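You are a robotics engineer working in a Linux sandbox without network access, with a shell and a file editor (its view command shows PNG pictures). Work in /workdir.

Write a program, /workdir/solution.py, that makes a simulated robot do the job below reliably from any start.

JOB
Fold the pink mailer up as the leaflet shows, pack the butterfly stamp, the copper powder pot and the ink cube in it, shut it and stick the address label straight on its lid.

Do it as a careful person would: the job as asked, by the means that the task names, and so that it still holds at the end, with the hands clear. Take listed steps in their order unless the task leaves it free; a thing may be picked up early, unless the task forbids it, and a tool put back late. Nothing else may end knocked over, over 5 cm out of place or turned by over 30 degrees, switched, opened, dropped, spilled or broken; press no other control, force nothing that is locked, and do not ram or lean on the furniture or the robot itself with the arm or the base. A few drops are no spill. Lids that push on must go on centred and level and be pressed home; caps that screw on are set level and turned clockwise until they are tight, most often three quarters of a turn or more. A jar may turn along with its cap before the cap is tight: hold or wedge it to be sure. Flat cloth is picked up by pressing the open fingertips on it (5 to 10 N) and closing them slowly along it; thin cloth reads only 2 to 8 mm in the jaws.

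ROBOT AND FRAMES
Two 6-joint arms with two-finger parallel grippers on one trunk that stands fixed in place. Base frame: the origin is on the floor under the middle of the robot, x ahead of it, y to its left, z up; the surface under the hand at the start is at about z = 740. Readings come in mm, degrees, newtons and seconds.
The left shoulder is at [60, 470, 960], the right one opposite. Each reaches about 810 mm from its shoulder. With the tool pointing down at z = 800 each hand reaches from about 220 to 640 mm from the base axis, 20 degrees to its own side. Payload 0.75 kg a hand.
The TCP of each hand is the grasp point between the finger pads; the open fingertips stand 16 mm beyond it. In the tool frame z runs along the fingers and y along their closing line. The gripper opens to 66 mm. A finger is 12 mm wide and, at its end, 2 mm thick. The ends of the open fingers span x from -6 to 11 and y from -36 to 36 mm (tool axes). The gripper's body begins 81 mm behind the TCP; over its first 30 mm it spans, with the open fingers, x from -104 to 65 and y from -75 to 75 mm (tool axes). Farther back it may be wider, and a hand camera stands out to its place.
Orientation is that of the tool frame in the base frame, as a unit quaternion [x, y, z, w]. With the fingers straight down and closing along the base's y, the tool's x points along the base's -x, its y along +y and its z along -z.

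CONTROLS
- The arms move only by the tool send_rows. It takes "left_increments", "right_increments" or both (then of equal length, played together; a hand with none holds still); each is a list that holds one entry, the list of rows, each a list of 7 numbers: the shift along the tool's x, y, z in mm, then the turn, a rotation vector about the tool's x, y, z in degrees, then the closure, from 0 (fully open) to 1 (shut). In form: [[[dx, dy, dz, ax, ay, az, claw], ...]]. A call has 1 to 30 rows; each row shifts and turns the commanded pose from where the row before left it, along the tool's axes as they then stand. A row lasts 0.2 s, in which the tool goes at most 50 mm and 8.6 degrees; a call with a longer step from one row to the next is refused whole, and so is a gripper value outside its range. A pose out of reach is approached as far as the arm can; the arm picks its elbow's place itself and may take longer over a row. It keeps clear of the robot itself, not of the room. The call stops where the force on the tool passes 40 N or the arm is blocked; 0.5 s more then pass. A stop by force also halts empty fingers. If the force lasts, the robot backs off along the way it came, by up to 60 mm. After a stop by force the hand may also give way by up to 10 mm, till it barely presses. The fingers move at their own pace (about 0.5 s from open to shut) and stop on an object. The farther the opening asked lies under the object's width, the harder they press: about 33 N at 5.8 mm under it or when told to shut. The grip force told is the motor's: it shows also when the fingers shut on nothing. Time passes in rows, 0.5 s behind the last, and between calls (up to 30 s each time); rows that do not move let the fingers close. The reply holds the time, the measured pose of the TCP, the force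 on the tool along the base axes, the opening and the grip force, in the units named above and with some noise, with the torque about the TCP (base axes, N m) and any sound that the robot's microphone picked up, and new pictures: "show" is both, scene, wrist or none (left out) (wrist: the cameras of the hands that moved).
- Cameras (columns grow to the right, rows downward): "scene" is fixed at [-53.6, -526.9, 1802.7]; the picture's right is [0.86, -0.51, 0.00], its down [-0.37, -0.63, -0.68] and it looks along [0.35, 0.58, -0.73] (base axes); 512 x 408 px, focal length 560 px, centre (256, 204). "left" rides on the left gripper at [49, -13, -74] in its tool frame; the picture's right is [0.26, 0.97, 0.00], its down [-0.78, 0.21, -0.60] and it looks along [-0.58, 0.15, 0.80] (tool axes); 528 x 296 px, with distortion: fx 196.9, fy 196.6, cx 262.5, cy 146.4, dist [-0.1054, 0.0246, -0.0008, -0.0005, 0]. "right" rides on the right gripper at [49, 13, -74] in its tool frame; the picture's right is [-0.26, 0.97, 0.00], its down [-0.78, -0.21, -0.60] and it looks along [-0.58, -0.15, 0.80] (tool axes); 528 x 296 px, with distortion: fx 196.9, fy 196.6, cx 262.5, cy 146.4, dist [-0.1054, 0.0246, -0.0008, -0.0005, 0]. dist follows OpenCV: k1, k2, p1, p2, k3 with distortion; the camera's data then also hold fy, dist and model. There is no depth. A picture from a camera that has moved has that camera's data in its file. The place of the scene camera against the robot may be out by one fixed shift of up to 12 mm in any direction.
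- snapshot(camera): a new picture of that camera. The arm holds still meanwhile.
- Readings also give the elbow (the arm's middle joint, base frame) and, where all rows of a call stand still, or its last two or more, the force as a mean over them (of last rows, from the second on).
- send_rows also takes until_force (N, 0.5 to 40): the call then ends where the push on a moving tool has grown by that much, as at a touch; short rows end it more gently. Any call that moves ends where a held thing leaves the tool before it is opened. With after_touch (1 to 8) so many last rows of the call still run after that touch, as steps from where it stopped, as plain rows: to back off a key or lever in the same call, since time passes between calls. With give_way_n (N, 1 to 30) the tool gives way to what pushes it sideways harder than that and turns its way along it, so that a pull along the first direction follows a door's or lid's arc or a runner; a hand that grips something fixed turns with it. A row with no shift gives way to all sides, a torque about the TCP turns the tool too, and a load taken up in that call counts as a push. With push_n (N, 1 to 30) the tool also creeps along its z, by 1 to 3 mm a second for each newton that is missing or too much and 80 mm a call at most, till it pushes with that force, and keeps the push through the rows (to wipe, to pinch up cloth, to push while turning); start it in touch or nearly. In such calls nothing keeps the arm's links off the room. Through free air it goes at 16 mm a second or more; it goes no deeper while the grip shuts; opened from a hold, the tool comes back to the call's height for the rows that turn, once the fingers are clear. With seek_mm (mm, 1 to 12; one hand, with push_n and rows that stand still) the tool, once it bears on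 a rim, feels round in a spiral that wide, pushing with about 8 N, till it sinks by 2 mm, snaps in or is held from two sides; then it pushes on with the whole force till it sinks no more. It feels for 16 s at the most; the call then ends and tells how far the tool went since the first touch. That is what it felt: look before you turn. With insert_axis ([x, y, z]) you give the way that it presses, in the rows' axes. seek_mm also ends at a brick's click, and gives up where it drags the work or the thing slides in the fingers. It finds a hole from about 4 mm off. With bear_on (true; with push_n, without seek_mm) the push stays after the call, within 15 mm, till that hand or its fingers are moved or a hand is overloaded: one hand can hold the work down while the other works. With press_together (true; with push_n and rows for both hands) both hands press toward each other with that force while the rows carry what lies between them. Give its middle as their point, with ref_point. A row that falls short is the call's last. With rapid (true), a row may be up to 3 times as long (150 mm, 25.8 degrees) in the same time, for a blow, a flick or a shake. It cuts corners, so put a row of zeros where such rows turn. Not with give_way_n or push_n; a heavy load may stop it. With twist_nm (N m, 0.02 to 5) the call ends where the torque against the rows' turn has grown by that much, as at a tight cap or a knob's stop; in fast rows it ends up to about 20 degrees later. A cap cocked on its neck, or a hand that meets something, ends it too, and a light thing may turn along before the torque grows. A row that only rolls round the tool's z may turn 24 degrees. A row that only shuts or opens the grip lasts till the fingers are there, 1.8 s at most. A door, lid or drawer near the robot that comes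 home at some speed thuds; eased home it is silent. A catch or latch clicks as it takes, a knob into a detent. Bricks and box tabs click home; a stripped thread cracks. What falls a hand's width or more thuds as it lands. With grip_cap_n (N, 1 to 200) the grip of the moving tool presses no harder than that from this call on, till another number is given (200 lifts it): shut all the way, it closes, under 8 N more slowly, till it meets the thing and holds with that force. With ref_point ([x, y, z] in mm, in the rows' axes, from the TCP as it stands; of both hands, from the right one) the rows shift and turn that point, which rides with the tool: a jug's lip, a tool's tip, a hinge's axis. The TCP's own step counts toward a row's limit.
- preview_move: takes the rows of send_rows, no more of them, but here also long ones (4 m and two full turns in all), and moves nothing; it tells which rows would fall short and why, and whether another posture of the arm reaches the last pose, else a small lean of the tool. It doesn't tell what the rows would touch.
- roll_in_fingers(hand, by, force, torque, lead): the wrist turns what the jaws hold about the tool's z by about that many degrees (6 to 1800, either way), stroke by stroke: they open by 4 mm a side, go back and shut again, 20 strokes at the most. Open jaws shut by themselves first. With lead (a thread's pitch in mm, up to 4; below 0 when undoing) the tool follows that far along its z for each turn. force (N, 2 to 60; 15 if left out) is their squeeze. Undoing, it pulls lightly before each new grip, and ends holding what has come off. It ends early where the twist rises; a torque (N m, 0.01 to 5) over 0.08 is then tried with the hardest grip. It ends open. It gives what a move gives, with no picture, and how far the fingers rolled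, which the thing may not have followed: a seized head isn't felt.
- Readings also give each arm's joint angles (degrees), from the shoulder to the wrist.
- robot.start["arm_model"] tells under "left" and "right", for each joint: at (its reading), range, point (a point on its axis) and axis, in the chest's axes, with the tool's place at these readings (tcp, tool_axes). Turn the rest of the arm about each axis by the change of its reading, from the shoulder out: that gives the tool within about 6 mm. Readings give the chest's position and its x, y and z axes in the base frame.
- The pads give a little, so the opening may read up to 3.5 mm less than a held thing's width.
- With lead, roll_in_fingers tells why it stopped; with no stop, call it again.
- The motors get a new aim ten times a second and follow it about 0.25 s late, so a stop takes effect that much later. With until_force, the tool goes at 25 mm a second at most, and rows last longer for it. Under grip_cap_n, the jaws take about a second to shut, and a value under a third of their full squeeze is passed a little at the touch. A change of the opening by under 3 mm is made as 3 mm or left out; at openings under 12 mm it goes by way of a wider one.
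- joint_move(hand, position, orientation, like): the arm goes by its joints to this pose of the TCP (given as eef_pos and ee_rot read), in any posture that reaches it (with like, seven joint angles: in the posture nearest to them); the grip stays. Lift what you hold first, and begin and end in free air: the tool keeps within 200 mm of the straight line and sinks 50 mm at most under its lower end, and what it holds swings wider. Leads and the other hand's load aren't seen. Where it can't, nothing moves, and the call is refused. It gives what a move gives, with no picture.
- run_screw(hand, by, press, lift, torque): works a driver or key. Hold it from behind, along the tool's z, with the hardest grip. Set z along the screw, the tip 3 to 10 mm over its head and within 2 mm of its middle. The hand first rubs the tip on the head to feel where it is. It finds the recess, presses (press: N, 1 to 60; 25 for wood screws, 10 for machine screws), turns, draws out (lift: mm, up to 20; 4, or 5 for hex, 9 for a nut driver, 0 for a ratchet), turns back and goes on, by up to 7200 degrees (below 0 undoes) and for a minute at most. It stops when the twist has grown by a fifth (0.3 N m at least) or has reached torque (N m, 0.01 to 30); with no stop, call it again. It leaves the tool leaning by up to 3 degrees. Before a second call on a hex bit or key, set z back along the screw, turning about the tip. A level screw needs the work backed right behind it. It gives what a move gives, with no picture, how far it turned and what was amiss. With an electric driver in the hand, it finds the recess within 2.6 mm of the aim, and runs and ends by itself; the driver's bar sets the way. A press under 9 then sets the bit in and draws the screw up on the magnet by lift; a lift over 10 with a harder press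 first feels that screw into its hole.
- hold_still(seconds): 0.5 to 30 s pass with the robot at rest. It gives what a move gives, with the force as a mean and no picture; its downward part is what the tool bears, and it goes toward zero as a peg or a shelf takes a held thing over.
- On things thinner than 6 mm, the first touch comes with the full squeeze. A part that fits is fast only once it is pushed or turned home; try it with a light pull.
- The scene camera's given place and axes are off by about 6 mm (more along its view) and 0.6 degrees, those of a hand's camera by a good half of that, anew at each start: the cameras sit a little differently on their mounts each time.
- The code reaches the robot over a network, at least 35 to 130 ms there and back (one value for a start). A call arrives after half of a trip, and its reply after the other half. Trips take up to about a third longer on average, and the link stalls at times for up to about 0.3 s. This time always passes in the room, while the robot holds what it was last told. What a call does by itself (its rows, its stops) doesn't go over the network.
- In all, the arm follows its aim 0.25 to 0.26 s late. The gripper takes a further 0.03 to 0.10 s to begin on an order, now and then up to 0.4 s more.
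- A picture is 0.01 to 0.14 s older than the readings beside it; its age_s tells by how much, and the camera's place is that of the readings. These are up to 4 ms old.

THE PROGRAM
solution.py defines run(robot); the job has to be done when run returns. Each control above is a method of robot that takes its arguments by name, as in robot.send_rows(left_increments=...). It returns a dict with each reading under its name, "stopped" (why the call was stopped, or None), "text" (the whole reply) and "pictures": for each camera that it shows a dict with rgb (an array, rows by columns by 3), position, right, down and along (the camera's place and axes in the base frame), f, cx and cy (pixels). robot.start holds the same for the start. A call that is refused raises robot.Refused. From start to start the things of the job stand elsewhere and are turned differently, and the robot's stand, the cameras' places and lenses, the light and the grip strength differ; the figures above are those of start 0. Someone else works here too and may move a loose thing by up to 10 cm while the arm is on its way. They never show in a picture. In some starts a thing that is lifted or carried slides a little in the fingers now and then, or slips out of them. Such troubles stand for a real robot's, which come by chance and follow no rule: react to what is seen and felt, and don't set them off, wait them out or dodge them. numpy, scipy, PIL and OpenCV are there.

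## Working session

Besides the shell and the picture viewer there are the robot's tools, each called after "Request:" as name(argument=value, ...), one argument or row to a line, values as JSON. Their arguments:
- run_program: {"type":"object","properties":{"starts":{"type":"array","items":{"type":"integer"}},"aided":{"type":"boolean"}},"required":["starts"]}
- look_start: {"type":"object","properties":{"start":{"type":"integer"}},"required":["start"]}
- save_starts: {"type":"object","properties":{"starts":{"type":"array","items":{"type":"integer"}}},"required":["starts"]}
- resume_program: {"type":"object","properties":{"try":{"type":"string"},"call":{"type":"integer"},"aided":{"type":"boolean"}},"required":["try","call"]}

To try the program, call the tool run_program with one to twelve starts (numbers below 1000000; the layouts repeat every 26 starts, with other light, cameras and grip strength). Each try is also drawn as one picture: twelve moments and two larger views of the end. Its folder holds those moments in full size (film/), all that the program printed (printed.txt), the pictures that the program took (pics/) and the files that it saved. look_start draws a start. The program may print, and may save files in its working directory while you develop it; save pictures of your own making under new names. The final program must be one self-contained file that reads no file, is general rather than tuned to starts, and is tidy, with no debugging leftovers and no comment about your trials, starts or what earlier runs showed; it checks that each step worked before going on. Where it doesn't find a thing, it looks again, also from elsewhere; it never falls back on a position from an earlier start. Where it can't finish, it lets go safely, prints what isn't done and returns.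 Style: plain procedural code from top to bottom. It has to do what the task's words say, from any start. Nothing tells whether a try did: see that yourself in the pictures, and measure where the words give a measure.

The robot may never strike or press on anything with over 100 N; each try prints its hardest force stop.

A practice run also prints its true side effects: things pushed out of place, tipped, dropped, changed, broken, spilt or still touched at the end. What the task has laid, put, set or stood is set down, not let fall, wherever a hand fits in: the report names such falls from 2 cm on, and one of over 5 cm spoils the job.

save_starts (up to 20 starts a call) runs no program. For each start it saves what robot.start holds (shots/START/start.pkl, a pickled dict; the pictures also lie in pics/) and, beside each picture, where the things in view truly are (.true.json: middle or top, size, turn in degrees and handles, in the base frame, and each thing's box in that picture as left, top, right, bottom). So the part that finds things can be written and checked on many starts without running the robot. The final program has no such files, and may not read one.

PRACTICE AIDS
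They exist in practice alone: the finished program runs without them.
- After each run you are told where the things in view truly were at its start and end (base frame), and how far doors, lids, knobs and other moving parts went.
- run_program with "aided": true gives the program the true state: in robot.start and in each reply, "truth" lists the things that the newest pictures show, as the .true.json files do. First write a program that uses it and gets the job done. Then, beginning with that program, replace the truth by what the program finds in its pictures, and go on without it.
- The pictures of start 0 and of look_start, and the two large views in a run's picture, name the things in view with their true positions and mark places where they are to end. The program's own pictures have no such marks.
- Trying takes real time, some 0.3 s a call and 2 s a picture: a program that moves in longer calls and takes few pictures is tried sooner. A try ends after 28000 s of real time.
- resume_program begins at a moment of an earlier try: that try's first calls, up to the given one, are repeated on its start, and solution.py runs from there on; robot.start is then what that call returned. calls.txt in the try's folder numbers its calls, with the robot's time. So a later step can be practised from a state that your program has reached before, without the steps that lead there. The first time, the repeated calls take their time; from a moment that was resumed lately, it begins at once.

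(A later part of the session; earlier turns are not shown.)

```bash
cd /workdir && cat dev/e18.py
```

```text
def heading(az):
    return np.array([np.cos(np.radians(az)), np.sin(np.radians(az)), 0])

def way(az, up=0.0):
    """Unit vector in the base frame for an azimuth counted from the box's u."""
    return heading(S['place'][2] + az) * np.cos(np.radians(up)) + UP * np.sin(np.radians(up))

def arc(hinge, az, angle, radius, ahead=0.0):
    """Point on a flap's arc; az is the direction in which it folds over."""
    a = np.radians(angle)
    return at(*(np.array([hinge[0], hinge[1], radius * np.sin(a)]) + (ahead - radius * np.cos(a)) * heading(az)))

def pitched(R, angle):
    """Hand axes turned about the box's u, tip toward the lid."""
    return rotv(np.radians(angle) * way(0)) @ R

def sideways(h, tilt=30, pitch=0):
    return pitched(lean(90 + 90 * SIDE[h], tilt, 90 * SIDE[h]), pitch)

def pin(h, u, v, R, force=17, height=12):
    if S[h]['push'].any():
        rise(h, height + 2)
        settle(h, key(at(u, v, height), R, 0))
    else:
        descend(h, key(at(u, v, height), R, 0))
    glide(h, [key(at(u, v, CARD), R), key(at(u, v, CARD), R, 0, -force * UP)], 3)

def shift(h, xy):
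    p, R = aimed(h)
    glide(h, [key(p + np.r_[np.array(xy) - S['place'][:2], 0], R, None, S[h]['push'])], 4)
    S['place'][:2] = xy

def lift_edge(h, hinge, az, length, R):
    """Raise a flat flap by the friction of a finger pressed against its edge."""
    descend(h, key(arc(hinge, az, 0, length + 6) + 8 * UP, R, 66, finger=1))
    glide(h, [key(arc(hinge, az, 0, length + 6) - 2.5 * UP, R, 66, finger=1), key(arc(hinge, az, 0, length) - 2 * UP, R, 66, finger=1),
              key(arc(hinge, az, 0, length, 12), R, 66, finger=1)], 2)
    print(' touch', local(h, toe(R)), S['reply'][h + '_wrist_force'])
    glide(h, [key(arc(hinge, az, a, length, 12), R, 66, finger=1) for a in range(5, 56, 5)], 3)
    state(' lifted %s' % local(h, toe(R)), h)
    glide(h, [key(arc(hinge, az, a, length + r), R, 66, finger=1) for a, r in ((50, 14), (25, 12), (8, 8))])

def fold_ear(h):
    s = SIDE[h]
    az, hinge, length = 90 + 90 * s, (s * 84.8, 74), 48.4
    lift_edge(h, hinge, az, length, sideways(h, 8))
    keys = [key(arc(hinge, az, a, length, 4) - min(14, length * np.sin(np.radians(a)) - 6) * UP, sideways(h, 8), 66 - 36 * (a - 25) / 65, finger=1) for a in np.linspace(25, 90, 9)]
    keys += [key(arc(hinge, az, a, 34) + 2 * UP, sideways(h, 8 + 17 * (a - 90) / 90), 30, finger=1) for a in np.linspace(105, 180, 8)]
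    glide(h, keys, 6)
    glide(h, [key(arc(hinge, az, a, 34 + (180 - a) / 4), sideways(h, 25), 30, finger=1) for a in np.linspace(165, 90, 6)], 8)
    rise(h)
    S['fold'][h + ' back ear'] = 91; expect(h + ' back ear', 80)

def flaps(h):
    s = SIDE[h]
    pin(other(h), -s * 34, 42, sideways(other(h), 20)); look('pinned'); place_truth()
    fold_ear(h); pin(other(h), -s * 36, -18, sideways(other(h), 20)); look('back ear', 'scene', h); place_truth()
    lift_edge(h, (s * 148.1, -18), 90 + 90 * s, 52.2, sideways(h, 8)); rise(h); S['fold'][h + ' inner'] = 27; look('side', 'scene', h)

def s_known():
    known(); park('left'); park('right')

def s_right():
    flaps('right')

def s_left():
    rise('left'); travel('left', key(at(-200, 0, 150), sideways('left', 10)))
    flaps('left')

def ear_key(h, wall, offset, roll, width=None, down=0):
    """Key of a hand that has a back ear, its tilt being the wall's angle less `offset`."""
    a = np.radians(wall)
    p = at(SIDE[h] * 84.8, 51.5 + 26 * np.cos(a) - 20 * np.sin(a), 1.4 + 26 * np.sin(a) + 20 * np.cos(a))
    return key(p, pitched(lean(90, 0, roll), wall - offset), width, -down * UP)

def take_ear(h, wall, offset, roll):
    descend(h, ear_key(h, wall, offset, roll, 33))
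    grip(h, 0); assert 'MOCK' in globals() or S[h]['width'] > 1
    S['ear'] = [wall, offset, roll]

def turn_ear(h, wall, down):
    glide(h, [ear_key(h, a, *S['ear'][1:], 0, down) for a in np.linspace(S['ear'][0], wall, 6)[1:]], 4, 4)
    S['ear'][0] = S['fold']['back'] = wall

def let_go(h, width=26, back=60):
    p, R = aimed(h)
    glide(h, [key(p, R)])
    grip(h, width)
    glide(h, [key(p - back * R[:, 2], R)], 15)
    rise(h)

def s_raise():
    rise('right'); travel('right', key(at(150, -90, 160), lean(120, 15, -90))); look(None, 'scene', 'right'); place_truth()
    take_ear('left', 0, 8, 0); turn_ear('left', 70, 6); look('stroke 1', 'scene', 'left')
    turn_ear('left', 12, 4); let_go('left'); look('rocked', 'scene', 'left', 'right'); place_truth()

def s_front():
    h, az = 'right', 90
    R = lean(az + 15, 34, -90)
    R0 = lean(az + 15, 20, -90); travel(h, key(at(26, -112, 120), R0, 56, finger=1))
    glide(h, [key(at(26, -112, 45), R0, 56, finger=1), key(at(26, -106, 10), lean(az + 15, 26, -90), 66, finger=1), key(at(22, -78, 8), R, 66, finger=1)], 8); look('under', 'scene', h)
    S['fold']['back'] = 25
    pin('left', -10, 0, sideways('left', 33), 20, 40); look('pinned %s' % local('left'), 'scene', h); place_truth()
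    hinge = (22, -51.5)
    keys = [key(arc(hinge, az, a, min(42, 28 + a / 5), 0) + 2 * UP, lean(az + 15 + a / 4, 38 - a / 8, -90), 66 - a / 3, finger=1) for a in np.linspace(30, 102, 6)]
    glide(h, keys, 6); state('fold %s %s' % (local(h, toe(R, S[h]['width'])), local('left')), h)
    glide(h, [key(arc(hinge, az, a, r), keys[-1][1], 40, finger=1) for a, r in ((60, 46), (42, 56), (42, 70))], 8)
    S['fold']['front'] = 42; expect('front wall', 25)
    rise(h); look('front', 'scene', 'right'); place_truth()

def s_front2():
    h, hinge, az = 'right', (14, -51.5), 90
    R = sideways(h)
    travel(h, key(at(14, -108, 110), R, 0))
    pin('left', -10, 33, sideways('left', 30, 9), 20); look('pinned', 'scene', 'right'); place_truth()
    settle(h, key(at(14, -108, 20), R))
    glide(h, [key(arc(hinge, az, a, 54, -7) - 14 * UP, R) for a in (42, 55, 70, 85)]
          + [key(arc(hinge, az, a, 44, -4) + 2 * UP, R) for a in np.linspace(100, 180, 7)]); state('fold %s' % local(h), h)
    glide(h, [key(arc(hinge, az, 180, 44, -4) + 2 * UP, R, 0, -8 * UP)], 3); state('fold %s %s' % (local(h), local('left')), h)
    glide(h, [key(arc(hinge, az, a, 44 + (180 - a) / 4), R) for a in np.linspace(165, 90, 6)], 8)
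    S['fold']['front'] = 88; rise(h, 90); look('front', 'scene', 'right'); place_truth()

def front_ear(h):
    s, o = SIDE[h], other(h)
    def sweep(a, z=16):
        return key(at(s * (84.8 + 33 * np.cos(np.radians(a))), -51.5 + 33 * np.sin(np.radians(a)), z), sideways(h, np.interp(a, (20, 80), (8, 24)), np.interp(a, (20, 90, 150), (22, 0, -12))))
    R = sweep(0)[1]
    travel(h, key(at(s * 110, -106, 100), R, 0))
    pin(o, 0, -29, sideways(o, 28)); look(None, 'scene', h); place_truth(); shift(o, (385, 0))
    glide(o, [key(aimed(o)[0], sideways(o, 28, 5), 0, S[o]['push'])], 3, 3); look(' propped %s' % local(o), 'scene', h); place_truth()
    glide(h, [key(at(s * 108, -106, 70), R), key(at(s * 108, -96, 16), R)], 15, free=True)
    glide(h, [sweep(a) for a in range(-40, 36, 15)] + [sweep(a) for a in np.linspace(50, 162, 8)]); state(' sweep %s' % local(h), h)
    S['fold'][h + ' front ear'] = 85; expect(h + ' front ear', 80)
    glide(h, [sweep(135, 20), sweep(110, 45), sweep(90, 80)], 8)

def s_ears():
    rise('left', 90)
    front_ear('right'); look('ear', 'scene', 'right'); place_truth()
    rise('left'); look(None, 'scene', 'right', 'left'); place_truth()
    front_ear('left'); look('ear', 'scene', 'left'); place_truth()

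def bump(h):
    s = SIDE[h]
    R = sideways(h, 24, 15)
    descend(h, key(at(s * 45, -80, 44), R, 0))
    glide(h, [key(at(s * 45, -54, 44), R)], 3); state(' bumped', h)
    glide(h, [key(at(s * 45, -72, 48), R), key(at(s * 50, -72, 100), R)], 10); state(' free', h)

def s_bump():
    pin('right', 5, 5, sideways('right', 28)); look(None, 'scene', 'left'); place_truth()
    bump('left'); shift('right', (364, -24)); look('ready', 'scene', 'left'); place_truth()

def s_hold():
    pin('left', -44, 6, sideways('left', 30)); rise('right'); look('swapped', 'scene', 'right', 'left'); place_truth()
    take_ear('right', 26, 46, 180); look('taken', 'scene', 'right'); turn_ear('right', 30, 6)
    rise('left'); travel('left', key(at(-170, -30, 130), sideways('left', 25, 12))); turn_ear('right', 82, 11); look('held', 'scene', 'left'); place_truth()

def facing(h, tilt=0):
    return sideways(h, tilt, 19 - tilt / 6)

def raise_side(h, v=-20):
    s = SIDE[h]
    az, hinge = 90 + 90 * s, (s * 88.2, v)
    R = facing(h, 30)
    descend(h, key(at(s * 204, v, 8), R, 66, finger=1))
    glide(h, [key(at(s * 180, v, 8), R, 66, finger=1)] + [key(arc(hinge, az, a, 88), R, 66, finger=1) for a in (15, 30)], 4)
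    glide(h, [key(arc(hinge, az, a, 88), R, 66, finger=1) for a in (45, 60, 75, 88)]); state(' raising %s' % local(h, toe(R)), h)
    glide(h, [key(arc(hinge, az, a, r), R, 66, finger=1) for a, r in ((65, 95), (48, 115), (45, 165))], 8)
    S['fold'].update({h + ' outer': 34})

def roll(h, v=-14):
    s = SIDE[h]
    def lead(x, z, tilt, w):
        return key(at(s * x, v, z), facing(h, tilt), w, finger=-1)
    def show(tag):
        state(' %s %s %.1f %s' % (tag, local(h, toe(R, -S[h]['width'])), S[h]['width'], S['reply'][h + '_wrist_force']), h)
    descend(h, lead(176, 52, 34, 14))
    R = aimed(h)[1]
    glide(h, [lead(88.2 + 76 * np.cos(np.radians(a)), 1.4 + 76 * np.sin(np.radians(a)), 33 - (a - 45) / 8, 14 + (a - 45) / 4) for a in np.linspace(45, 108, 6)] + [lead(57, 60, 25, 36)])
    if h == 'left':
        turn_ear('right', 95, 11)
    glide(h, [lead(*k) for k in ((51, 45, 25, 42), (53, 26, 18, 38), (60, 15, 9, 29))], 3); show('curled')
    z = where(h, toe(R, -S[h]['width']))[0][2] - TABLE + 4
    glide(h, [lead(61, z, 8, 28), lead(74, z + 2, 1, 14), lead(79, z + 2, 0, 0)], 3); grip(h, 0); show('pinched')
    grip(h, 0, grip_cap_n=10)
    p, R0 = where(h)
    for f in (10, 18):
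        glide(h, [key(p, R0, 0, -f * UP)], 3); show('slid')
    glide(h, [key(where(h)[0], R0, 0)], 3)
    grip(h, 33, grip_cap_n=200); show('opened')
    S['fold'].update({h + ' outer': 90, h + ' top': 90, h + ' inner': 90})

def seat(h, v=-16):
    R = facing(h)
    p = at(SIDE[h] * 83.5, v, 57)
    rise(h, 75); settle(h, key(p + 12 * UP, R, 0))
    for f in (13, 22):
        glide(h, [key(p, R, 0, -f * UP)], 3); state(' press %d %s %s' % (f, local(h), S['reply'][h + '_wrist_force']), h)
    rise(h, 75)

def s_side():
    raise_side('left'); look(None, 'scene', 'left'); place_truth()

def s_roll():
    roll('left'); seat('left')

def wall_key(h, v, z=30, width=None, down=0):
    return key(at(SIDE[h] * 85, v, z), facing(h), width, -down * UP)

def s_swap():
    let_go('right', 22, 12); S['fold']['back'] = 89; look('let go', 'scene', 'left', 'right'); place_truth()
    descend('left', wall_key('left', -14, 26, 24), 70); grip('left', 0)
    glide('left', [wall_key('left', -14, 26, 0, 8)], 3); shift('left', (360, 30)); look('held', 'scene', 'left', 'right'); place_truth()

def s_side2():
    raise_side('right'); look(None, 'scene', 'right'); place_truth()

def s_roll2():
    roll('right'); seat('right'); let_go('left'); look('tray', 'scene', 'left', 'right')

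LID = 54.5

def astride(h, tilt=35):
    return lean(90 + 90 * SIDE[h], tilt, 180)

def hold_lid(h):
    goal = key(at(SIDE[h] * 10, LID, 134), astride(h), 40)
    descend(h, goal, 225); grip(h, 0)
    glide(h, [key(goal[0], goal[1], 0, -6 * UP)], 3)

def wing_key(h, a, r=30):
    u, v = 76.8 + r * np.cos(np.radians(a)) + 5 * np.sin(np.radians(a)), LID - r * np.sin(np.radians(a))
    w = max(0, LID + 4 - v)
    return key(at(SIDE[h] * u, v + w / 2, 114), astride(h, 50 if h == 'left' else 35), w)

def fold_wing(h):
    descend(h, wing_key(h, -40, 38), 170)
    glide(h, [wing_key(h, a) for a in (-15, 0, 15, 30, 45, 60, 75, 90, 105, 120, 135, 150, 165, 175)]); grip(h, 0); look(' squeezed %s %s' % (local(h), S[h]['width']), 'scene', h)

def leave_wing(h):
    glide(h, [wing_key(h, a, r) for a, r in ((175, 30), (150, 30), (120, 30), (90, 30), (55, 36), (40, 60))], 8)
    rise(h, 170); S['fold'][h + ' wing'] = 90

def s_wing1():
    S['fold'].update({'lid': -1.5}); look(None, 'scene'); place_truth()
    rise('right', 225); hold_lid('right'); look('held %s' % S['right']['width'], 'scene', 'right'); place_truth()
    rise('left', 170); fold_wing('left')

def s_wing2():
    p, R = aimed('left'); glide('left', [key(p, R, 0, -6 * UP)], 3)
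    let_go('right', 30, 110); look('swapped', 'scene', 'right'); place_truth()
    fold_wing('right'); leave_wing('right'); look('wings', 'scene', 'left', 'right'); place_truth()

def s_tuck():
    h = 'right'
    def over(a, r=36):
        return key(at(0, LID - r * np.sin(np.radians(a)) + 3 * np.cos(np.radians(a)), 154.6 + r * np.cos(np.radians(a)) + 4 * np.sin(np.radians(a))), astride(h), 0)
    rise(h, 225); descend(h, over(-35, 42), 225)
    for part in ((-15, 0, 15, 30, 45, 60), (75, 90, 105), (118, 130)):
        glide(h, [over(a) for a in part]); state(' tuck %s' % local(h))
    glide(h, [over(a, r) for a, r in ((100, 36), (70, 38), (40, 42), (20, 70))], 8); S['fold']['tuck'] = 60
    leave_wing('left'); look('tucked', 'scene', 'left', 'right'); place_truth()

def on_lid(lid, r):
    a = np.radians(lid)
    return np.array([52.4 - r * np.sin(a) + 1.4 * np.cos(a), 54.5 + r * np.cos(a) + 1.4 * np.sin(a)])

def on_tuck(lid, tuck, depth):
    a, b = np.radians(lid), np.radians(lid + tuck)
    return np.array([52.4 - 100.1 * np.sin(a) - depth * np.sin(b) + 1.4 * np.cos(b), 54.5 + 100.1 * np.cos(a) + depth * np.cos(b) + 1.4 * np.sin(b)])

def vee(h, front, back, lead=(0, 0), tilt=15, down=0):
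    d = back - front
    return key(at(0, *((front + back) / 2 + lead + [0, 6 * np.sin(np.radians(tilt))])), pitched(lean(90 + 90 * SIDE[h], tilt, 0), np.degrees(np.arctan2(d[1], d[0]))), np.linalg.norm(d), -down * UP)

SPAN = np.array([np.cos(np.radians(28)), np.sin(np.radians(28))])

def s_lid():
    h = 'right'
    R = sideways('left', 35)
    descend('left', key(at(-86, 5, 68), R, 0), 130); glide('left', [key(at(-86, 5, 56), R), key(at(-86, 5, 56), R, 0, -20 * UP)], 3)
    look('pinned', 'scene', 'left'); place_truth()
    def lean_on(a):
        return key(at(0, *on_lid(a, 86)), pitched(lean(90 + 90 * SIDE[h], np.interp(a, (0, 60), (35, 15)), 0), np.interp(a, (0, 70), (0, 28))), 0)
    descend(h, lean_on(-12), 220)
    glide(h, [lean_on(a) for a in range(0, 81, 10)], 7); look(' lid %s' % local(h), 'scene', h)
    glide(h, [lean_on(a) for a in (65, 50, 36)] + [vee(h, np.array([-20, 146]), np.array([-20, 146]) + 10 * SPAN), vee(h, on_tuck(38, 50, 33), on_tuck(38, 50, 33) + 40 * SPAN)], 8); look(' back %s' % local(h), 'scene', h)

def s_close():
    h = 'right'
    def fold(lid, tuck, depth, lead):
        return vee(h, on_tuck(lid, tuck, depth), on_tuck(lid, tuck, depth) + 40 * SPAN, lead)
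    def both(lid, tuck, depth, lead):
        return vee(h, on_tuck(lid, tuck, depth), on_lid(lid, 76), lead)
    for part in ([fold(48, 55, 33, (0, -2)), fold(55, 64, 33, (1, -3)), fold(56, 80, 33, (4, -3))], [both(55, 98, 32, (7, -2)), both(55, 109, 31, (9, -2))], [both(65, 108, 30, (9, -3))], [both(76, 106, 25, (9, -4))]):
        glide(h, part, 4); look(' lid %s %s' % (local(h), S['reply'][h + '_wrist_force']), 'scene', h)
    glide(h, [vee(h, on_lid(78, 80) - 60 * SPAN, on_lid(78, 80), (0, -4))], 2); look(' open', 'scene', h)
    glide(h, [vee(h, on_lid(90, 82) - 60 * SPAN, on_lid(90, 82), (0, -2))], 3); look(' down %s' % local(h), 'scene', h)
    for f in (8, 16):
        glide(h, [vee(h, on_lid(90, 82) - 60 * SPAN, on_lid(90, 82), down=f)], 3); look(' pressed %s' % local(h), 'scene', h)
    rise(h, 130); rise('left', 130); look('shut', 'scene', 'left', 'right')
    S['robot'].hold_still(seconds=10); look('later', 'scene', 'left', 'right')

def show_label(tag, *cams):
    look(None, *cams)
    print('[%.0fs]' % S['reply']['t'], tag, {k: v for k, v in (truth('address label') or {}).items() if k not in ('name', 'box', 'size')}, S['right']['width'], S['reply']['right_wrist_force'])

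def s_pick():
    h = 'right'
    travel('left', key(at(-120, -20, 130), sideways('left', 30), 66))
    look(None, 'scene'); t = truth('address label')
    c, az = np.array(t['centre']) + [0.6, -2, 0], t['yaw'] + 90
    R = hand_axes(az, 45, 90)
    def low(y, z, w):
        return key(c + y * heading(az) + z * UP, R, w, finger=1)
    rise(h, 170); travel(h, low(-66, 70, 40)); settle(h, low(-62, -12, 40)); show_label('before', 'scene', h)
    glide(h, [low(-36, -12, 40)], 4); show_label('under', 'scene', h)
    glide(h, [low(-33, -6, 25), low(-32, 0, 8)], 2); grip(h, 0); show_label('pinched', 'scene', h)
    glide(h, [low(-30, 20, 0)], 3); show_label('lifted', 'scene', h)
    glide(h, [low(-35, 45, 0)], 3); show_label('lifted', 'scene', h)
    glide(h, [low(-60, 80, 0)], 4); show_label('off', 'scene', h)
    travel(h, key(at(22, -33, 130), lean(90, 45, 90), 0)); show_label('over', 'scene', h, 'left')

def s_stick():
    S["fold"].update(lid=90, tuck=90)
    h, o = 'right', 'left'
    def loc():
        t = truth('address label')
        return t and ((np.array(t['centre']) + [0.6, -2, 0] - at(0, 0, 0)) @ Rz(S['place'][2])).round(1)
    def hold(a, r, w=0, back=0):
        R = lean(90, np.interp(a, (5, 52), (58, 45)), 90)
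        return key(at(22, 47 - r * np.cos(np.radians(a)) - back, 55.5 + r * np.sin(np.radians(a))), R, w, finger=1 if w else 0)
    travel(o, key(at(-70, 35, 110), sideways(o, 30), 66))
    p = hold(52, 74); settle(h, key(p[0] + 8 * UP, p[1])); show_label('above %s' % local(h), 'scene', h, o); print(loc())
    for part in ([(52, 74), (48, 73.8)], [(40, 73.5), (30, 73)], [(20, 72.5), (12, 72)], [(6, 72)]):
        glide(h, [hold(*k) for k in part], 3); show_label('laying %s' % local(h), 'scene', h, o); print(loc())
    R = sideways(o, 30)
    glide(o, [key(at(22, 35, 75), R, 0)], 15, free=True); glide(o, [key(at(22, 35, 56), R), key(at(22, 35, 56), R, 0, -4 * UP)], 3); show_label('pressed', 'scene', h, o); print(loc())
    glide(h, [hold(6, 72, 16)], 2); show_label('opened', 'scene', h, o); print(loc())
    glide(h, [hold(4, 72, 16, 12)], 2); show_label('out', 'scene', h, o); print(loc())
    glide(h, [hold(6, 72, 16, 24)], 2); show_label('out', 'scene', h, o); print(loc())
    rise(h, 130); rise(o, 100); show_label('free', 'scene', h, o); print(loc())

def run(robot):
    staged(robot, [s_known, s_right, s_left, s_raise, s_front, s_front2, s_ears, s_bump, s_hold, s_side, s_roll, s_swap, s_side2, s_roll2, s_wing1, s_wing2, s_tuck, s_lid, s_close, s_pick, s_stick])
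```

```bash
cd /workdir && cat src/b_vision.py && cat dev/dbg.py && cat b.sh && cat dev/mock.py
```

```text
# ---------------------------------------------------------------- vision
HALF = [(0, 252.7), (54, 252.7), (62.2, 249.6), (68, 244.6), (71.6, 238.2), (73.1, 231), (73.2, 205.9), (78.2, 205.9),
        (78.2, 198.9), (121.8, 183.7), (121.8, 150.1), (113.9, 136.4), (105.7, 124.9), (97.5, 116.4), (88, 109.7),
        (79, 106.7), (79, 105.3), (86, 105.3), (86, 103.3), (108.5, 101.5), (133.2, 87.2), (133.2, 58.6), (129.6, 54.4),
        (130, 53.2), (142.9, 53.2), (142.9, 49.5), (200.3, 46.2), (200.3, 9.2), (203.1, 7.2)]
HALF += [(x, -y) for x, y in HALF[:16:-1]] + [(11, -105.3), (9.5, -99.6), (5.5, -95.6), (0, -94.1)]


def edge_points(poly, step):
    P, N = [], []
    for a, b in zip(poly, poly[1:]):
        L = np.linalg.norm(b - a)
        n = max(1, int(L / step))
        P += [a + (b - a) * (i + 0.5) / n for i in range(n)]
        N += [[(a - b)[1] / L, (b - a)[0] / L]] * n
    return np.array(P), np.array(N)


BLANK = np.array(HALF + [(-x, y) for x, y in HALF[-2::-1]], float)
RIM, RIM_NORMAL = edge_points(BLANK, 0.5)
RIM_TREE = cKDTree(RIM)


def cam_pose(pic):
    return np.array(pic['position'], float), square(np.array([pic['right'], pic['down'], pic['along']]).T)


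def project(pic, q):
    z = np.maximum(q[..., 2], 1e-3)
    x, y = q[..., 0] / z, q[..., 1] / z
    if 'dist' in pic:
        k1, k2, p1, p2, _ = pic['dist']
        r2 = np.minimum(x * x + y * y, 6)
        k = 1 + k1 * r2 + k2 * r2 * r2
        x, y = x * k + 2 * p1 * x * y + p2 * (r2 + 2 * x * x), y * k + p1 * (r2 + 2 * y * y) + 2 * p2 * x * y
    return np.stack([pic['f'] * x + pic['cx'], pic.get('fy', pic['f']) * y + pic['cy']], -1)


def rays(pic, uv):
    uv = np.asarray(uv, float).reshape(-1, 2)
    x = xd = (uv[:, 0] - pic['cx']) / pic['f']
    y = yd = (uv[:, 1] - pic['cy']) / pic.get('fy', pic['f'])
    if 'dist' in pic:
        k1, k2, p1, p2, _ = pic['dist']
        for _ in range(20):
            r2 = x * x + y * y
            k = 1 + k1 * r2 + k2 * r2 * r2
            x, y = (xd - 2 * p1 * x * y - p2 * (r2 + 2 * x * x)) / k, (yd - p1 * (r2 + 2 * y * y) - 2 * p2 * x * y) / k
    return np.stack([x, y, np.ones_like(x)], -1)


def dark_mask(rgb):
    v = cv2.GaussianBlur(rgb.max(-1).astype(np.float32), (0, 0), 0.7)
    return cv2.morphologyEx((v < 0.42 * np.percentile(v, 85)).astype(np.uint8), cv2.MORPH_OPEN, np.ones((5, 5)))


def pink_mask(rgb):
    L = np.log(cv2.GaussianBlur(rgb.astype(np.float32), (0, 0), 0.7) + 6)
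    k = L[..., 2] + 0.6 * L[..., 0] - 1.6 * L[..., 1]
    v = rgb.max(-1)
    lit = v > 0.42 * np.percentile(v, 85)
    level = np.median(k[lit & (k > np.percentile(k[lit], 97) - 0.15)])
    return cv2.morphologyEx(((k > level - 0.2) & lit).astype(np.uint8), cv2.MORPH_OPEN, np.ones((3, 3)))


def pink_edge(rgb):
    f = rgb.astype(np.float32)
    lin = f[..., 2] + 0.45 * f[..., 0] - 1.45 * f[..., 1]
    m = pink_mask(rgb)
    dark = cv2.dilate(dark_mask(rgb), np.ones((9, 9)))
    core = cv2.erode(m, np.ones((5, 5))).astype(np.float32)
    near = cv2.dilate(m, np.ones((7, 7))) > 0
    rest = (~near & (dark == 0)).astype(np.float32)
    level = sum(cv2.GaussianBlur(lin * w, (0, 0), 4) / (cv2.GaussianBlur(w, (0, 0), 4) + 1e-6) for w in (core, rest)) / 2
    a = np.where(core > 0, 5, np.where(near, cv2.GaussianBlur(lin, (0, 0), 0.6) - level, -5)).astype(np.float32)
    big = (cv2.resize(a, None, fx=4, fy=4, interpolation=cv2.INTER_LINEAR) > 0).astype(np.uint8)
    lines = [c[:, 0] for c in cv2.findContours(big, cv2.RETR_EXTERNAL, cv2.CHAIN_APPROX_NONE)[0] if cv2.contourArea(c) > 1000]
    if not lines:
        return np.zeros((0, 2))
    uv = (np.vstack(lines)[::8] + 0.5) / 4
    i = uv.astype(int)
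    H, W = m.shape
    return uv[(dark[i[:, 1], i[:, 0]] == 0) & (uv[:, 0] > 3) & (uv[:, 0] < W - 3) & (uv[:, 1] > 3) & (uv[:, 1] < H - 3)]


def view(h):
    """A new picture of a hand's camera with the arm's readings."""
    pic = dict(S['robot'].snapshot(camera=h)['pictures'][h])
    c, C = cam_pose(pic)
    p, R = S[h]['read']
    pic.update(hand=h, q=S[h]['q'].copy(), seat=(R.T @ (c - p), R.T @ C))
    return pic


def camera(pic, zero=None, mount=None):
    arm = S[pic['hand']]
    zero = arm['zero'] if zero is None else zero
    mount = arm['mount'] if mount is None else mount
    p, R = fk(arm, pic['q'] + zero)[:2]
    return p + R @ (pic['seat'][0] + mount[:3]), R @ rotv(mount[3:]) @ pic['seat'][1]


def on_blank(pic, c, C, place):
    D = pic['rays'] @ C.T
    t = (TABLE + CARD - c[2]) / np.minimum(D[:, 2], -1e-2)
    P = (c + D * t[:, None] - [place[0], place[1], 0]) @ Rz(place[2])
    return P[:, :2], t * np.linalg.norm(pic['rays'], axis=1) / pic['f']


def fit_camera(pic, place):
    """Pose of the camera from the outline of the flat blank, and its information matrix."""
    c, C = camera(pic)
    x = np.zeros(6)
    W = np.diag([15.0 ** -2] * 3 + [0.08 ** -2] * 3)
    steps = np.diag([1e-2] * 3 + [1e-4] * 3)
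    for scale in (14, 12, 10, 8, 6, 4, 3, 2, 2, 1.5, 1, 1, 1, 1):
        P, px = on_blank(pic, c + x[:3], rotv(x[3:]) @ C, place)
        d, j = RIM_TREE.query(P)
        r = ((P - RIM[j]) * RIM_NORMAL[j]).sum(1) / px
        J = np.stack([((on_blank(pic, c + (x + e)[:3], rotv((x + e)[3:]) @ C, place)[0] - P) * RIM_NORMAL[j]).sum(1) / px / e.max()
                      for e in steps], 1)
        w = 1 / (1 + (d / px / scale) ** 2) ** 2 / scale ** 2 / 2
        H = J.T @ (J * w[:, None])
        x -= np.linalg.solve(H + W, J.T @ (w * r) + W @ x)
    return c + x[:3], rotv(x[3:]) @ C, H, int(np.sum(d / px < 1))


def calibrate(pics, place):
    """Joint zeros, camera mounts and the blank's place from pictures of the flat blank."""
    seen = []
    for pic in pics:
        pic['rays'] = rays(pic, pink_edge(pic['rgb']))
        c, C, H, count = fit_camera(pic, place)
        noise = np.linalg.inv(H + 1e-6 * np.eye(6)) + np.diag([0.6 ** 2] * 3 + [0.003 ** 2] * 3)
        if count > 80:
            seen.append((pic, c, C, np.linalg.cholesky(np.linalg.inv(noise)).T))
    origin = np.array([place[0], place[1], 0])
    spread = np.r_[np.tile(np.r_[np.radians([1, 0.6, 0.6, 2.5, 2.5, 2.5]), [4] * 3, np.radians([0.3] * 3)], 2), 30, 30, 5]

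    def misfit(x):
        x = x * spread
        out = []
        for pic, c, C, L in seen:
            k = 12 * HANDS.index(pic['hand'])
            c1, C1 = camera(pic, x[k:k + 6], x[k + 6:k + 12])
            Y = Rz(x[26])
            out.append(L @ np.r_[c1 - (Y @ (c - origin) + origin + [x[24], x[25], 0]), logr(C1 @ (Y @ C).T)])
        for k, h in enumerate(HANDS):
            if 'finger' in S[h]:
                out.append((x[12 * k + 6:12 * k + 9] - S[h]['finger']) / 0.5)
        return np.r_[np.concatenate(out), x / spread]

    fit = least_squares(misfit, np.zeros(27), loss='soft_l1', f_scale=2.0, diff_step=None)
    x = fit.x * spread
    for k, h in enumerate(HANDS):
        S[h]['zero'], S[h]['mount'] = x[12 * k:12 * k + 6], x[12 * k + 6:12 * k + 12]
        print(h, np.degrees(S[h]['zero']).round(2), S[h]['mount'][:3].round(1), np.degrees(S[h]['mount'][3:]).round(2))
    print('calibrated on', len(seen), 'of', len(pics), 'chi', np.sqrt(2 * fit.cost / len(fit.fun)).round(2))
    return np.array(place) + x[24:]


def make_panels():
    """Each panel: its parent, a point on its crease, the direction it lies in, and its outline on the flat blank."""
    def both(half):
        return half + [(-u, v) for u, v in half[::-1]]
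    ear = [(84.8, 53.4), (129.6, 54.4), (133.2, 58.6), (133.2, 87.2), (108.5, 101.5), (84.8, 103.3)]
    panels = {
        'base': (None, (0, 0), (0, 1), both([(88.2, -51.5), (88.2, 51.5)])),
        'front': ('base', (0, -51.5), (0, -1), both([(84.8, -51.5), (86, -105.3), (11, -105.3), (9.5, -99.6), (5.5, -95.6), (1, -94.1)])),
        'back': ('base', (0, 51.5), (0, 1), both([(84.8, 51.5), (86, 105.0)])),
        'lid': ('back', (0, 104.6), (0, 1), both([(78.6, 104.6), (78.2, 205.4)])),
        'tuck': ('lid', (0, 204.7), (0, 1), both([(73.2, 204.7), (73.1, 231), (71.6, 238.2), (68, 244.6), (62.2, 249.6), (54, 252.7)]))}
    for h, s in SIDE.items():
        for name, parent, crease, outline in (
                ('front ear', 'front', 84.8, [(u, -v) for u, v in ear]),
                ('back ear', 'back', 84.8, ear),
                ('outer', 'base', 88.2, [(88.2, -53.2), (142.2, -53.2), (142.2, 53.2), (88.2, 53.2)]),
                ('top', h + ' outer', 141.25, [(141.25, -49.5), (148.1, -49.2), (148.1, 49.2), (141.25, 49.5)]),
                ('inner', h + ' top', 148.1, [(148.1, -49.2), (200.3, -46.2), (200.3, -9.2), (203.1, -7.2), (203.1, 7.2),
                                              (200.3, 9.2), (200.3, 46.2), (148.1, 49.2)]),
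                ('wing', 'lid', 76.8, [(76.8, 106.3), (88, 109.7), (97.5, 116.4), (105.7, 124.9), (113.9, 136.4), (121.8, 150.1),
                                       (121.8, 183.7), (76.8, 199.4)])):
            panels[h + ' ' + name] = (parent, (s * crease, 0), (s, 0), [(s * u, v) for u, v in outline])
    return panels


PANELS = make_panels()


def panel_frames(fold, place):
    """For each panel the turn and shift that take its flat (u, v, 0) to the base frame."""
    frames = {}
    for name, (parent, crease, out, _) in PANELS.items():
        if parent is None:
            frames[name] = Rz(place[2]), np.array([place[0], place[1], TABLE + CARD / 2])
        else:
            R, t = frames[parent]
            Q = rotv(np.radians(fold.get(name, 0.0)) * np.array([out[1], -out[0], 0]))
            c = np.array([crease[0], crease[1], 0])
            frames[name] = R @ Q, t + R @ (c - Q @ c)
    return frames


import pickle
np.set_printoptions(precision=1, suppress=True, linewidth=200)
SHORT = {'left': 'L', 'right': 'R', 'outer wall': 'out', 'wall top': 'top', 'inner wall': 'in', 'front ear': 'fe', 'back ear': 'be', 'lid wing': 'wing', 'front wall': 'F', 'back wall': 'B', 'tuck flap': 'tuck', 'pink mailer ': '', ' ': ''}
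LOG = []
def truth(name):
    for t in S['reply'].get('truth', []):
        if t['name'] == name:
            return t
def state(tag='', cam='scene', only=None):
    if cam:
        r = S['robot'].snapshot(camera=cam)
        S['reply'] = dict(S['reply'], truth=r.get('truth', []), pictures=r['pictures'])
    out = []
    for t in S['reply'].get('truth', []):
        n = t['name']
        for a, b in SHORT.items():
            n = n.replace(a, b)
        if 'now' in t and (abs(t['now']) > 0.6):
            out.append('%s=%.0f' % (n, t['now']))
        if t['name'] == 'pink mailer':
            out.insert(0, '%s y%s t%s' % (t['centre'], t['yaw'], t['tilt']))
    print('[%.0fs]' % S['reply']['t'], tag, ' '.join(out))
def local(h, point=TIP):
    return ((where(h, point)[0] - at(0, 0, 0)) @ Rz(S['place'][2])).round(1)
def save_cal(name):
    pickle.dump({h: {k: S[h][k] for k in ('zero', 'mount')} for h in HANDS} | {'place': S['place']}, open(name, 'wb'))
    print({h: {k: S[h][k].round(5).tolist() for k in ('zero', 'mount')} for h in HANDS}, S['place'].round(2).tolist())
CAL = {389: {'left': {'zero': [-0.01353, -0.00932, 0.00402, 0.04841, -0.00209, -0.02829], 'mount': [6.9189, -3.01195, -3.08763, -0.00144, 6e-05, 0.00052]}, 'right': {'zero': [-0.00177, -0.00575, 0.00486, 0.00031, -0.00243, 0.01581], 'mount': [1.26348, 1.0121, 1.87184, -0.00334, -0.00418, 0.00018]}, 'place': [389.46, 14.67, -89.67]}}
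def known():
    c = CAL[int(truth('pink mailer')['centre'][0])]
    for h in HANDS:
        S[h].update({k: np.array(v) for k, v in c[h].items()})
    S['place'] = np.array(c['place'])

CK = None
_take = take
def take(reply):
    _take(reply)
    extra = [x for x in reply.get('text', '').split('\n') if not re.match(r'(left|right)[_ ]|t:|chest|truth|stopped', x) and 'picture' not in x]
    if extra:
        print('TEXT', str(extra)[:200])
    if 'cmd' in S['left'] and 'MOCK' not in globals():
        rec = dict(n=S['robot'].n, t=reply['t'])
        for h in HANDS:
            a = S[h]
            rec[h] = dict(q=a['q'].copy(), cmd=a['cmd'], aim=a['aim'].copy(), push=a['push'].copy(), way=a['way'].copy(), F=reply[h + '_wrist_force'], M=reply[h + '_torque'], w=a['width'],
                          off=where(h)[0] - aimed(h)[0], tip=local(h) if 'place' in S else where(h)[0])
        with open('log.pkl', 'ab') as f:
            pickle.dump(rec, f)
    return reply
class Counter:
    def __init__(s, robot, n=0):
        s.robot, s.n, s.start, s.Refused = robot, n, robot.start, robot.Refused
    def __getattr__(s, k):
        f = getattr(s.robot, k)
        def g(*a, **kw):
            s.n += 1
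            return f(*a, **kw)
        return g
def staged(robot, stages, upto=None):
    first = 0
    if CK:
        import base64
        d = pickle.loads(base64.b64decode(CK))
        S.clear(); S.update(d['S']); [S[h].setdefault('push', np.zeros(3)) for h in HANDS]; first = [f.__name__ for f in stages].index(d['name']) + 1
        S['robot'] = Counter(robot, d['n'])
    else:
        setup(Counter(robot))
    for f in stages[first:]:
        f()
        keep = {k: v for k, v in S.items() if k != 'robot'}
        keep['reply'] = {k: v for k, v in S['reply'].items() if k not in ('pictures',)}
        pickle.dump(dict(S=keep, name=f.__name__, n=S['robot'].n), open('ck_%s.pkl' % f.__name__, 'wb'))
        print('== %s done, call %d' % (f.__name__, S['robot'].n))
        if f.__name__ == upto:
            break
def look(tag, *cams):
    seen = {}
    for cam in cams or ('scene',):
        r = S['robot'].snapshot(camera=cam)
        seen.update({t['name']: t for t in r.get('truth', [])})
    S['reply'] = dict(S['reply'], truth=list(seen.values()))
    if tag is not None:
        state(tag, None)

def place_truth():
    t = truth('pink mailer')
    yaws = [t['yaw']]
    for n, k in (('right outer wall', 90), ('left outer wall', -90), ('front wall', 180)):
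        w = truth('pink mailer ' + n)
        if w:
            a = np.degrees(np.arctan2(w['axis'][1], w['axis'][0])) + k
            yaws.append(t['yaw'] + (a - t['yaw'] + 90) % 180 - 90)
    if 'MOCK' not in globals():
        S['place'] = np.array([t['centre'][0] + 0.6, t['centre'][1] - 2.0, np.mean(yaws)])

def expect(name, least):
    t = truth('pink mailer ' + name)
    if 'MOCK' in globals():
        return
    if t is None or t['now'] < least:
        look(None, 'scene', 'left', 'right')
        t = truth('pink mailer ' + name)
    if t is not None and t['now'] < least:
        raise SystemExit('%s is at %s' % (name, t['now']))
#!/bin/bash
# b.sh exp start [checkpoint] : build and check on the mock
cd /workdir; cat dev/lib.py dev/dbg.py dev/$1.py > solution.py
CKF=$3 python3 dev/mock.py ${2:-5} solution.py $V 2>&1 | tail -${T:-4}
if [ -n "$3" ]; then echo "CK = '$(base64 -w0 $3)'" >> solution.py; python3 -c "import pickle,sys; d=pickle.load(open('$3','rb')); print('resume at call', d['n'])"; fi
"""Kinematic stand-in: python3 dev/mock.py START [file]; checks reach and syntax only."""
import sys, pickle, json, copy, numpy as np, runpy, os
from scipy.spatial.transform import Rotation
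s=int(sys.argv[1]); f=sys.argv[2] if len(sys.argv)>2 else '/workdir/solution.py'
start=pickle.load(open(f'/workdir/shots/{s}/start.pkl','rb'))
start['truth']=json.load(open(f'/workdir/shots/{s}/pics/000_scene.true.json'))['things']
G={'__name__':'sol'}; exec(compile(open(f).read(),f,'exec'),G)
os.chdir('/workdir/tmp')
import cv2
GRID={}
for n,(_,_,_,o) in G['PANELS'].items():
    o=np.array(o,np.float32); g=[(u,v,0) for u in np.arange(o[:,0].min(),o[:,0].max(),9) for v in np.arange(o[:,1].min(),o[:,1].max(),9) if cv2.pointPolygonTest(o,(float(u),float(v)),False)>0]
    GRID[n]=np.array(g+[(*p,0) for p in G['edge_points'](np.vstack([o,o[:1]]),6)[0]])
def lifted(p,Rm,w):
    z=min((p+Rm@[4,k*w/2,16])[2] for k in (-1,1))
    return p+[0,0,max(0,734-z)]
class R:
    Refused=RuntimeError
    def __init__(s): s.start=start; s.r=dict(start,text='t: 0'); s.n=0; s.q={}; s.p={}; s.pics=0
    def send_rows(s,show='none',**k):
        s.n+=1; r=dict(s.r)
        for h in ('left','right'):
            rows=k.get(h+'_increments')
            if not rows: continue
            assert len(rows[0])<=30
            arm=G['S'][h]; p,Rm=s.p.get(h,(np.array(start[h+'_eef_pos']),Rotation.from_quat(start[h+'_ee_rot']).as_matrix()))
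            trace=[]
            for w in rows[0]:
                assert np.linalg.norm(w[:3])<=50 and np.linalg.norm(w[3:6])<=8.6 and 0<=w[6]<=1
                p=p+Rm@w[:3]; Rm=Rm@G['rotv'](np.radians(w[3:6])); trace.append((lifted(p,Rm,66*(1-w[6])),Rm))
            s.p[h]=(p,Rm); q,e=G['ik'](arm,p,Rm,arm['aim']); q=q-arm['way']*G['friction'](arm,q)-G['wind_up'](arm,q,arm['push'])
            trace=[(a+(G['fk'](arm,q)[0]-p if np.any(arm['push']) else 0),b) for a,b in trace]; s.check(h,trace,rows[0])
            p,Rm=G['fk'](arm,q); r[h+'_eef_pos']=list(p); r[h+'_ee_rot']=list(Rotation.from_matrix(Rm).as_quat())
            r[h+'_joint angles']=list(np.insert(np.degrees(q),2,0)); r[h+'_gripper_width']=66*(1-rows[0][-1][6]); n=len(rows[0])
        r['t']+=0.2*n+0.5; s.r=r; s.pics+=show!='none'; return r
    def check(s,h,trace,rows):
        S=G['S']; o='left' if h=='right' else 'right'; worst={}
        po,Ro=G['where'](o,np.zeros(3)); po=lifted(po,Ro,S[o]['width']); Bo=G['hand_balls'](o,S[o]['width']); Po=po+Bo[:,:3]@Ro.T
        frames=G['panel_frames'](S.get('fold',{}),S['place']) if 'place' in S else {}; keep=[1,2]+list(range(4,16))
        lab=[t for t in start['truth'] if t['name']=='address label']
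        for (p,Rm),w in zip(trace,rows):
            B=G['hand_balls'](h,66*(1-w[6])); P=p+B[:,:3]@Rm.T
            d={'other':(np.linalg.norm(P[:,None]-Po,axis=2)-B[:,3:]-Bo[:,3]).min(),
               'platform':(np.hypot(np.maximum(P[:,0]-180,0),np.maximum(P[:,2]-833,0))-B[:,3]).min(),
               'table':(P[6:,2]-740-B[6:,3]).min()}
            if lab:
                Q=(P-lab[0]['centre'])@G['Rz'](lab[0]['yaw'])-[0,24,-38]
                d['feeder']=(np.linalg.norm(np.maximum(np.abs(Q)-[58,69,38],0),axis=1)-B[:,3]).min()
            for n,(Q,t) in frames.items():
                if n!='base': d[n]=(np.linalg.norm((GRID[n]@Q.T+t)[:,None]-P[keep],axis=2)-B[keep,3]).min()+9
            for k,v in d.items(): worst[k]=min(worst.get(k,99),v)
        bad={k:round(v-9*(k in GRID)) for k,v in worst.items() if v<12}
        if bad:
            f=sys._getframe(); names=[]
            while f: names.append(f.f_code.co_name); f=f.f_back
            print('CLOSE',s.n,h,bad,[n for n in names if n not in('check','send_rows','g','play','glide','staged','run','<module>')])
    def snapshot(s,camera): s.pics+=1; return s.r
    def hold_still(s,seconds): return s.r
G['MOCK']=True
if os.environ.get('CKF'):
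    import base64
    G['CK']=base64.b64encode(open('/workdir/'+os.environ['CKF'],'rb').read())
    d=pickle.load(open('/workdir/'+os.environ['CKF'],'rb')); start.update({k:v for k,v in d['S']['reply'].items() if k not in ('truth','text','stopped')})
    POSE={h:d['S'][h]['cmd'] for h in ('left','right')}
else: POSE={}
G['calibrate']=lambda pics,place:np.array(place,float)
if len(sys.argv)<=3: G['print']=lambda *a,**k:None
rb=R(); rb.p.update(POSE)
try: G['run'](rb)
finally: print('calls',rb.n,'pics',rb.pics,'t',round(rb.r['t']))
```

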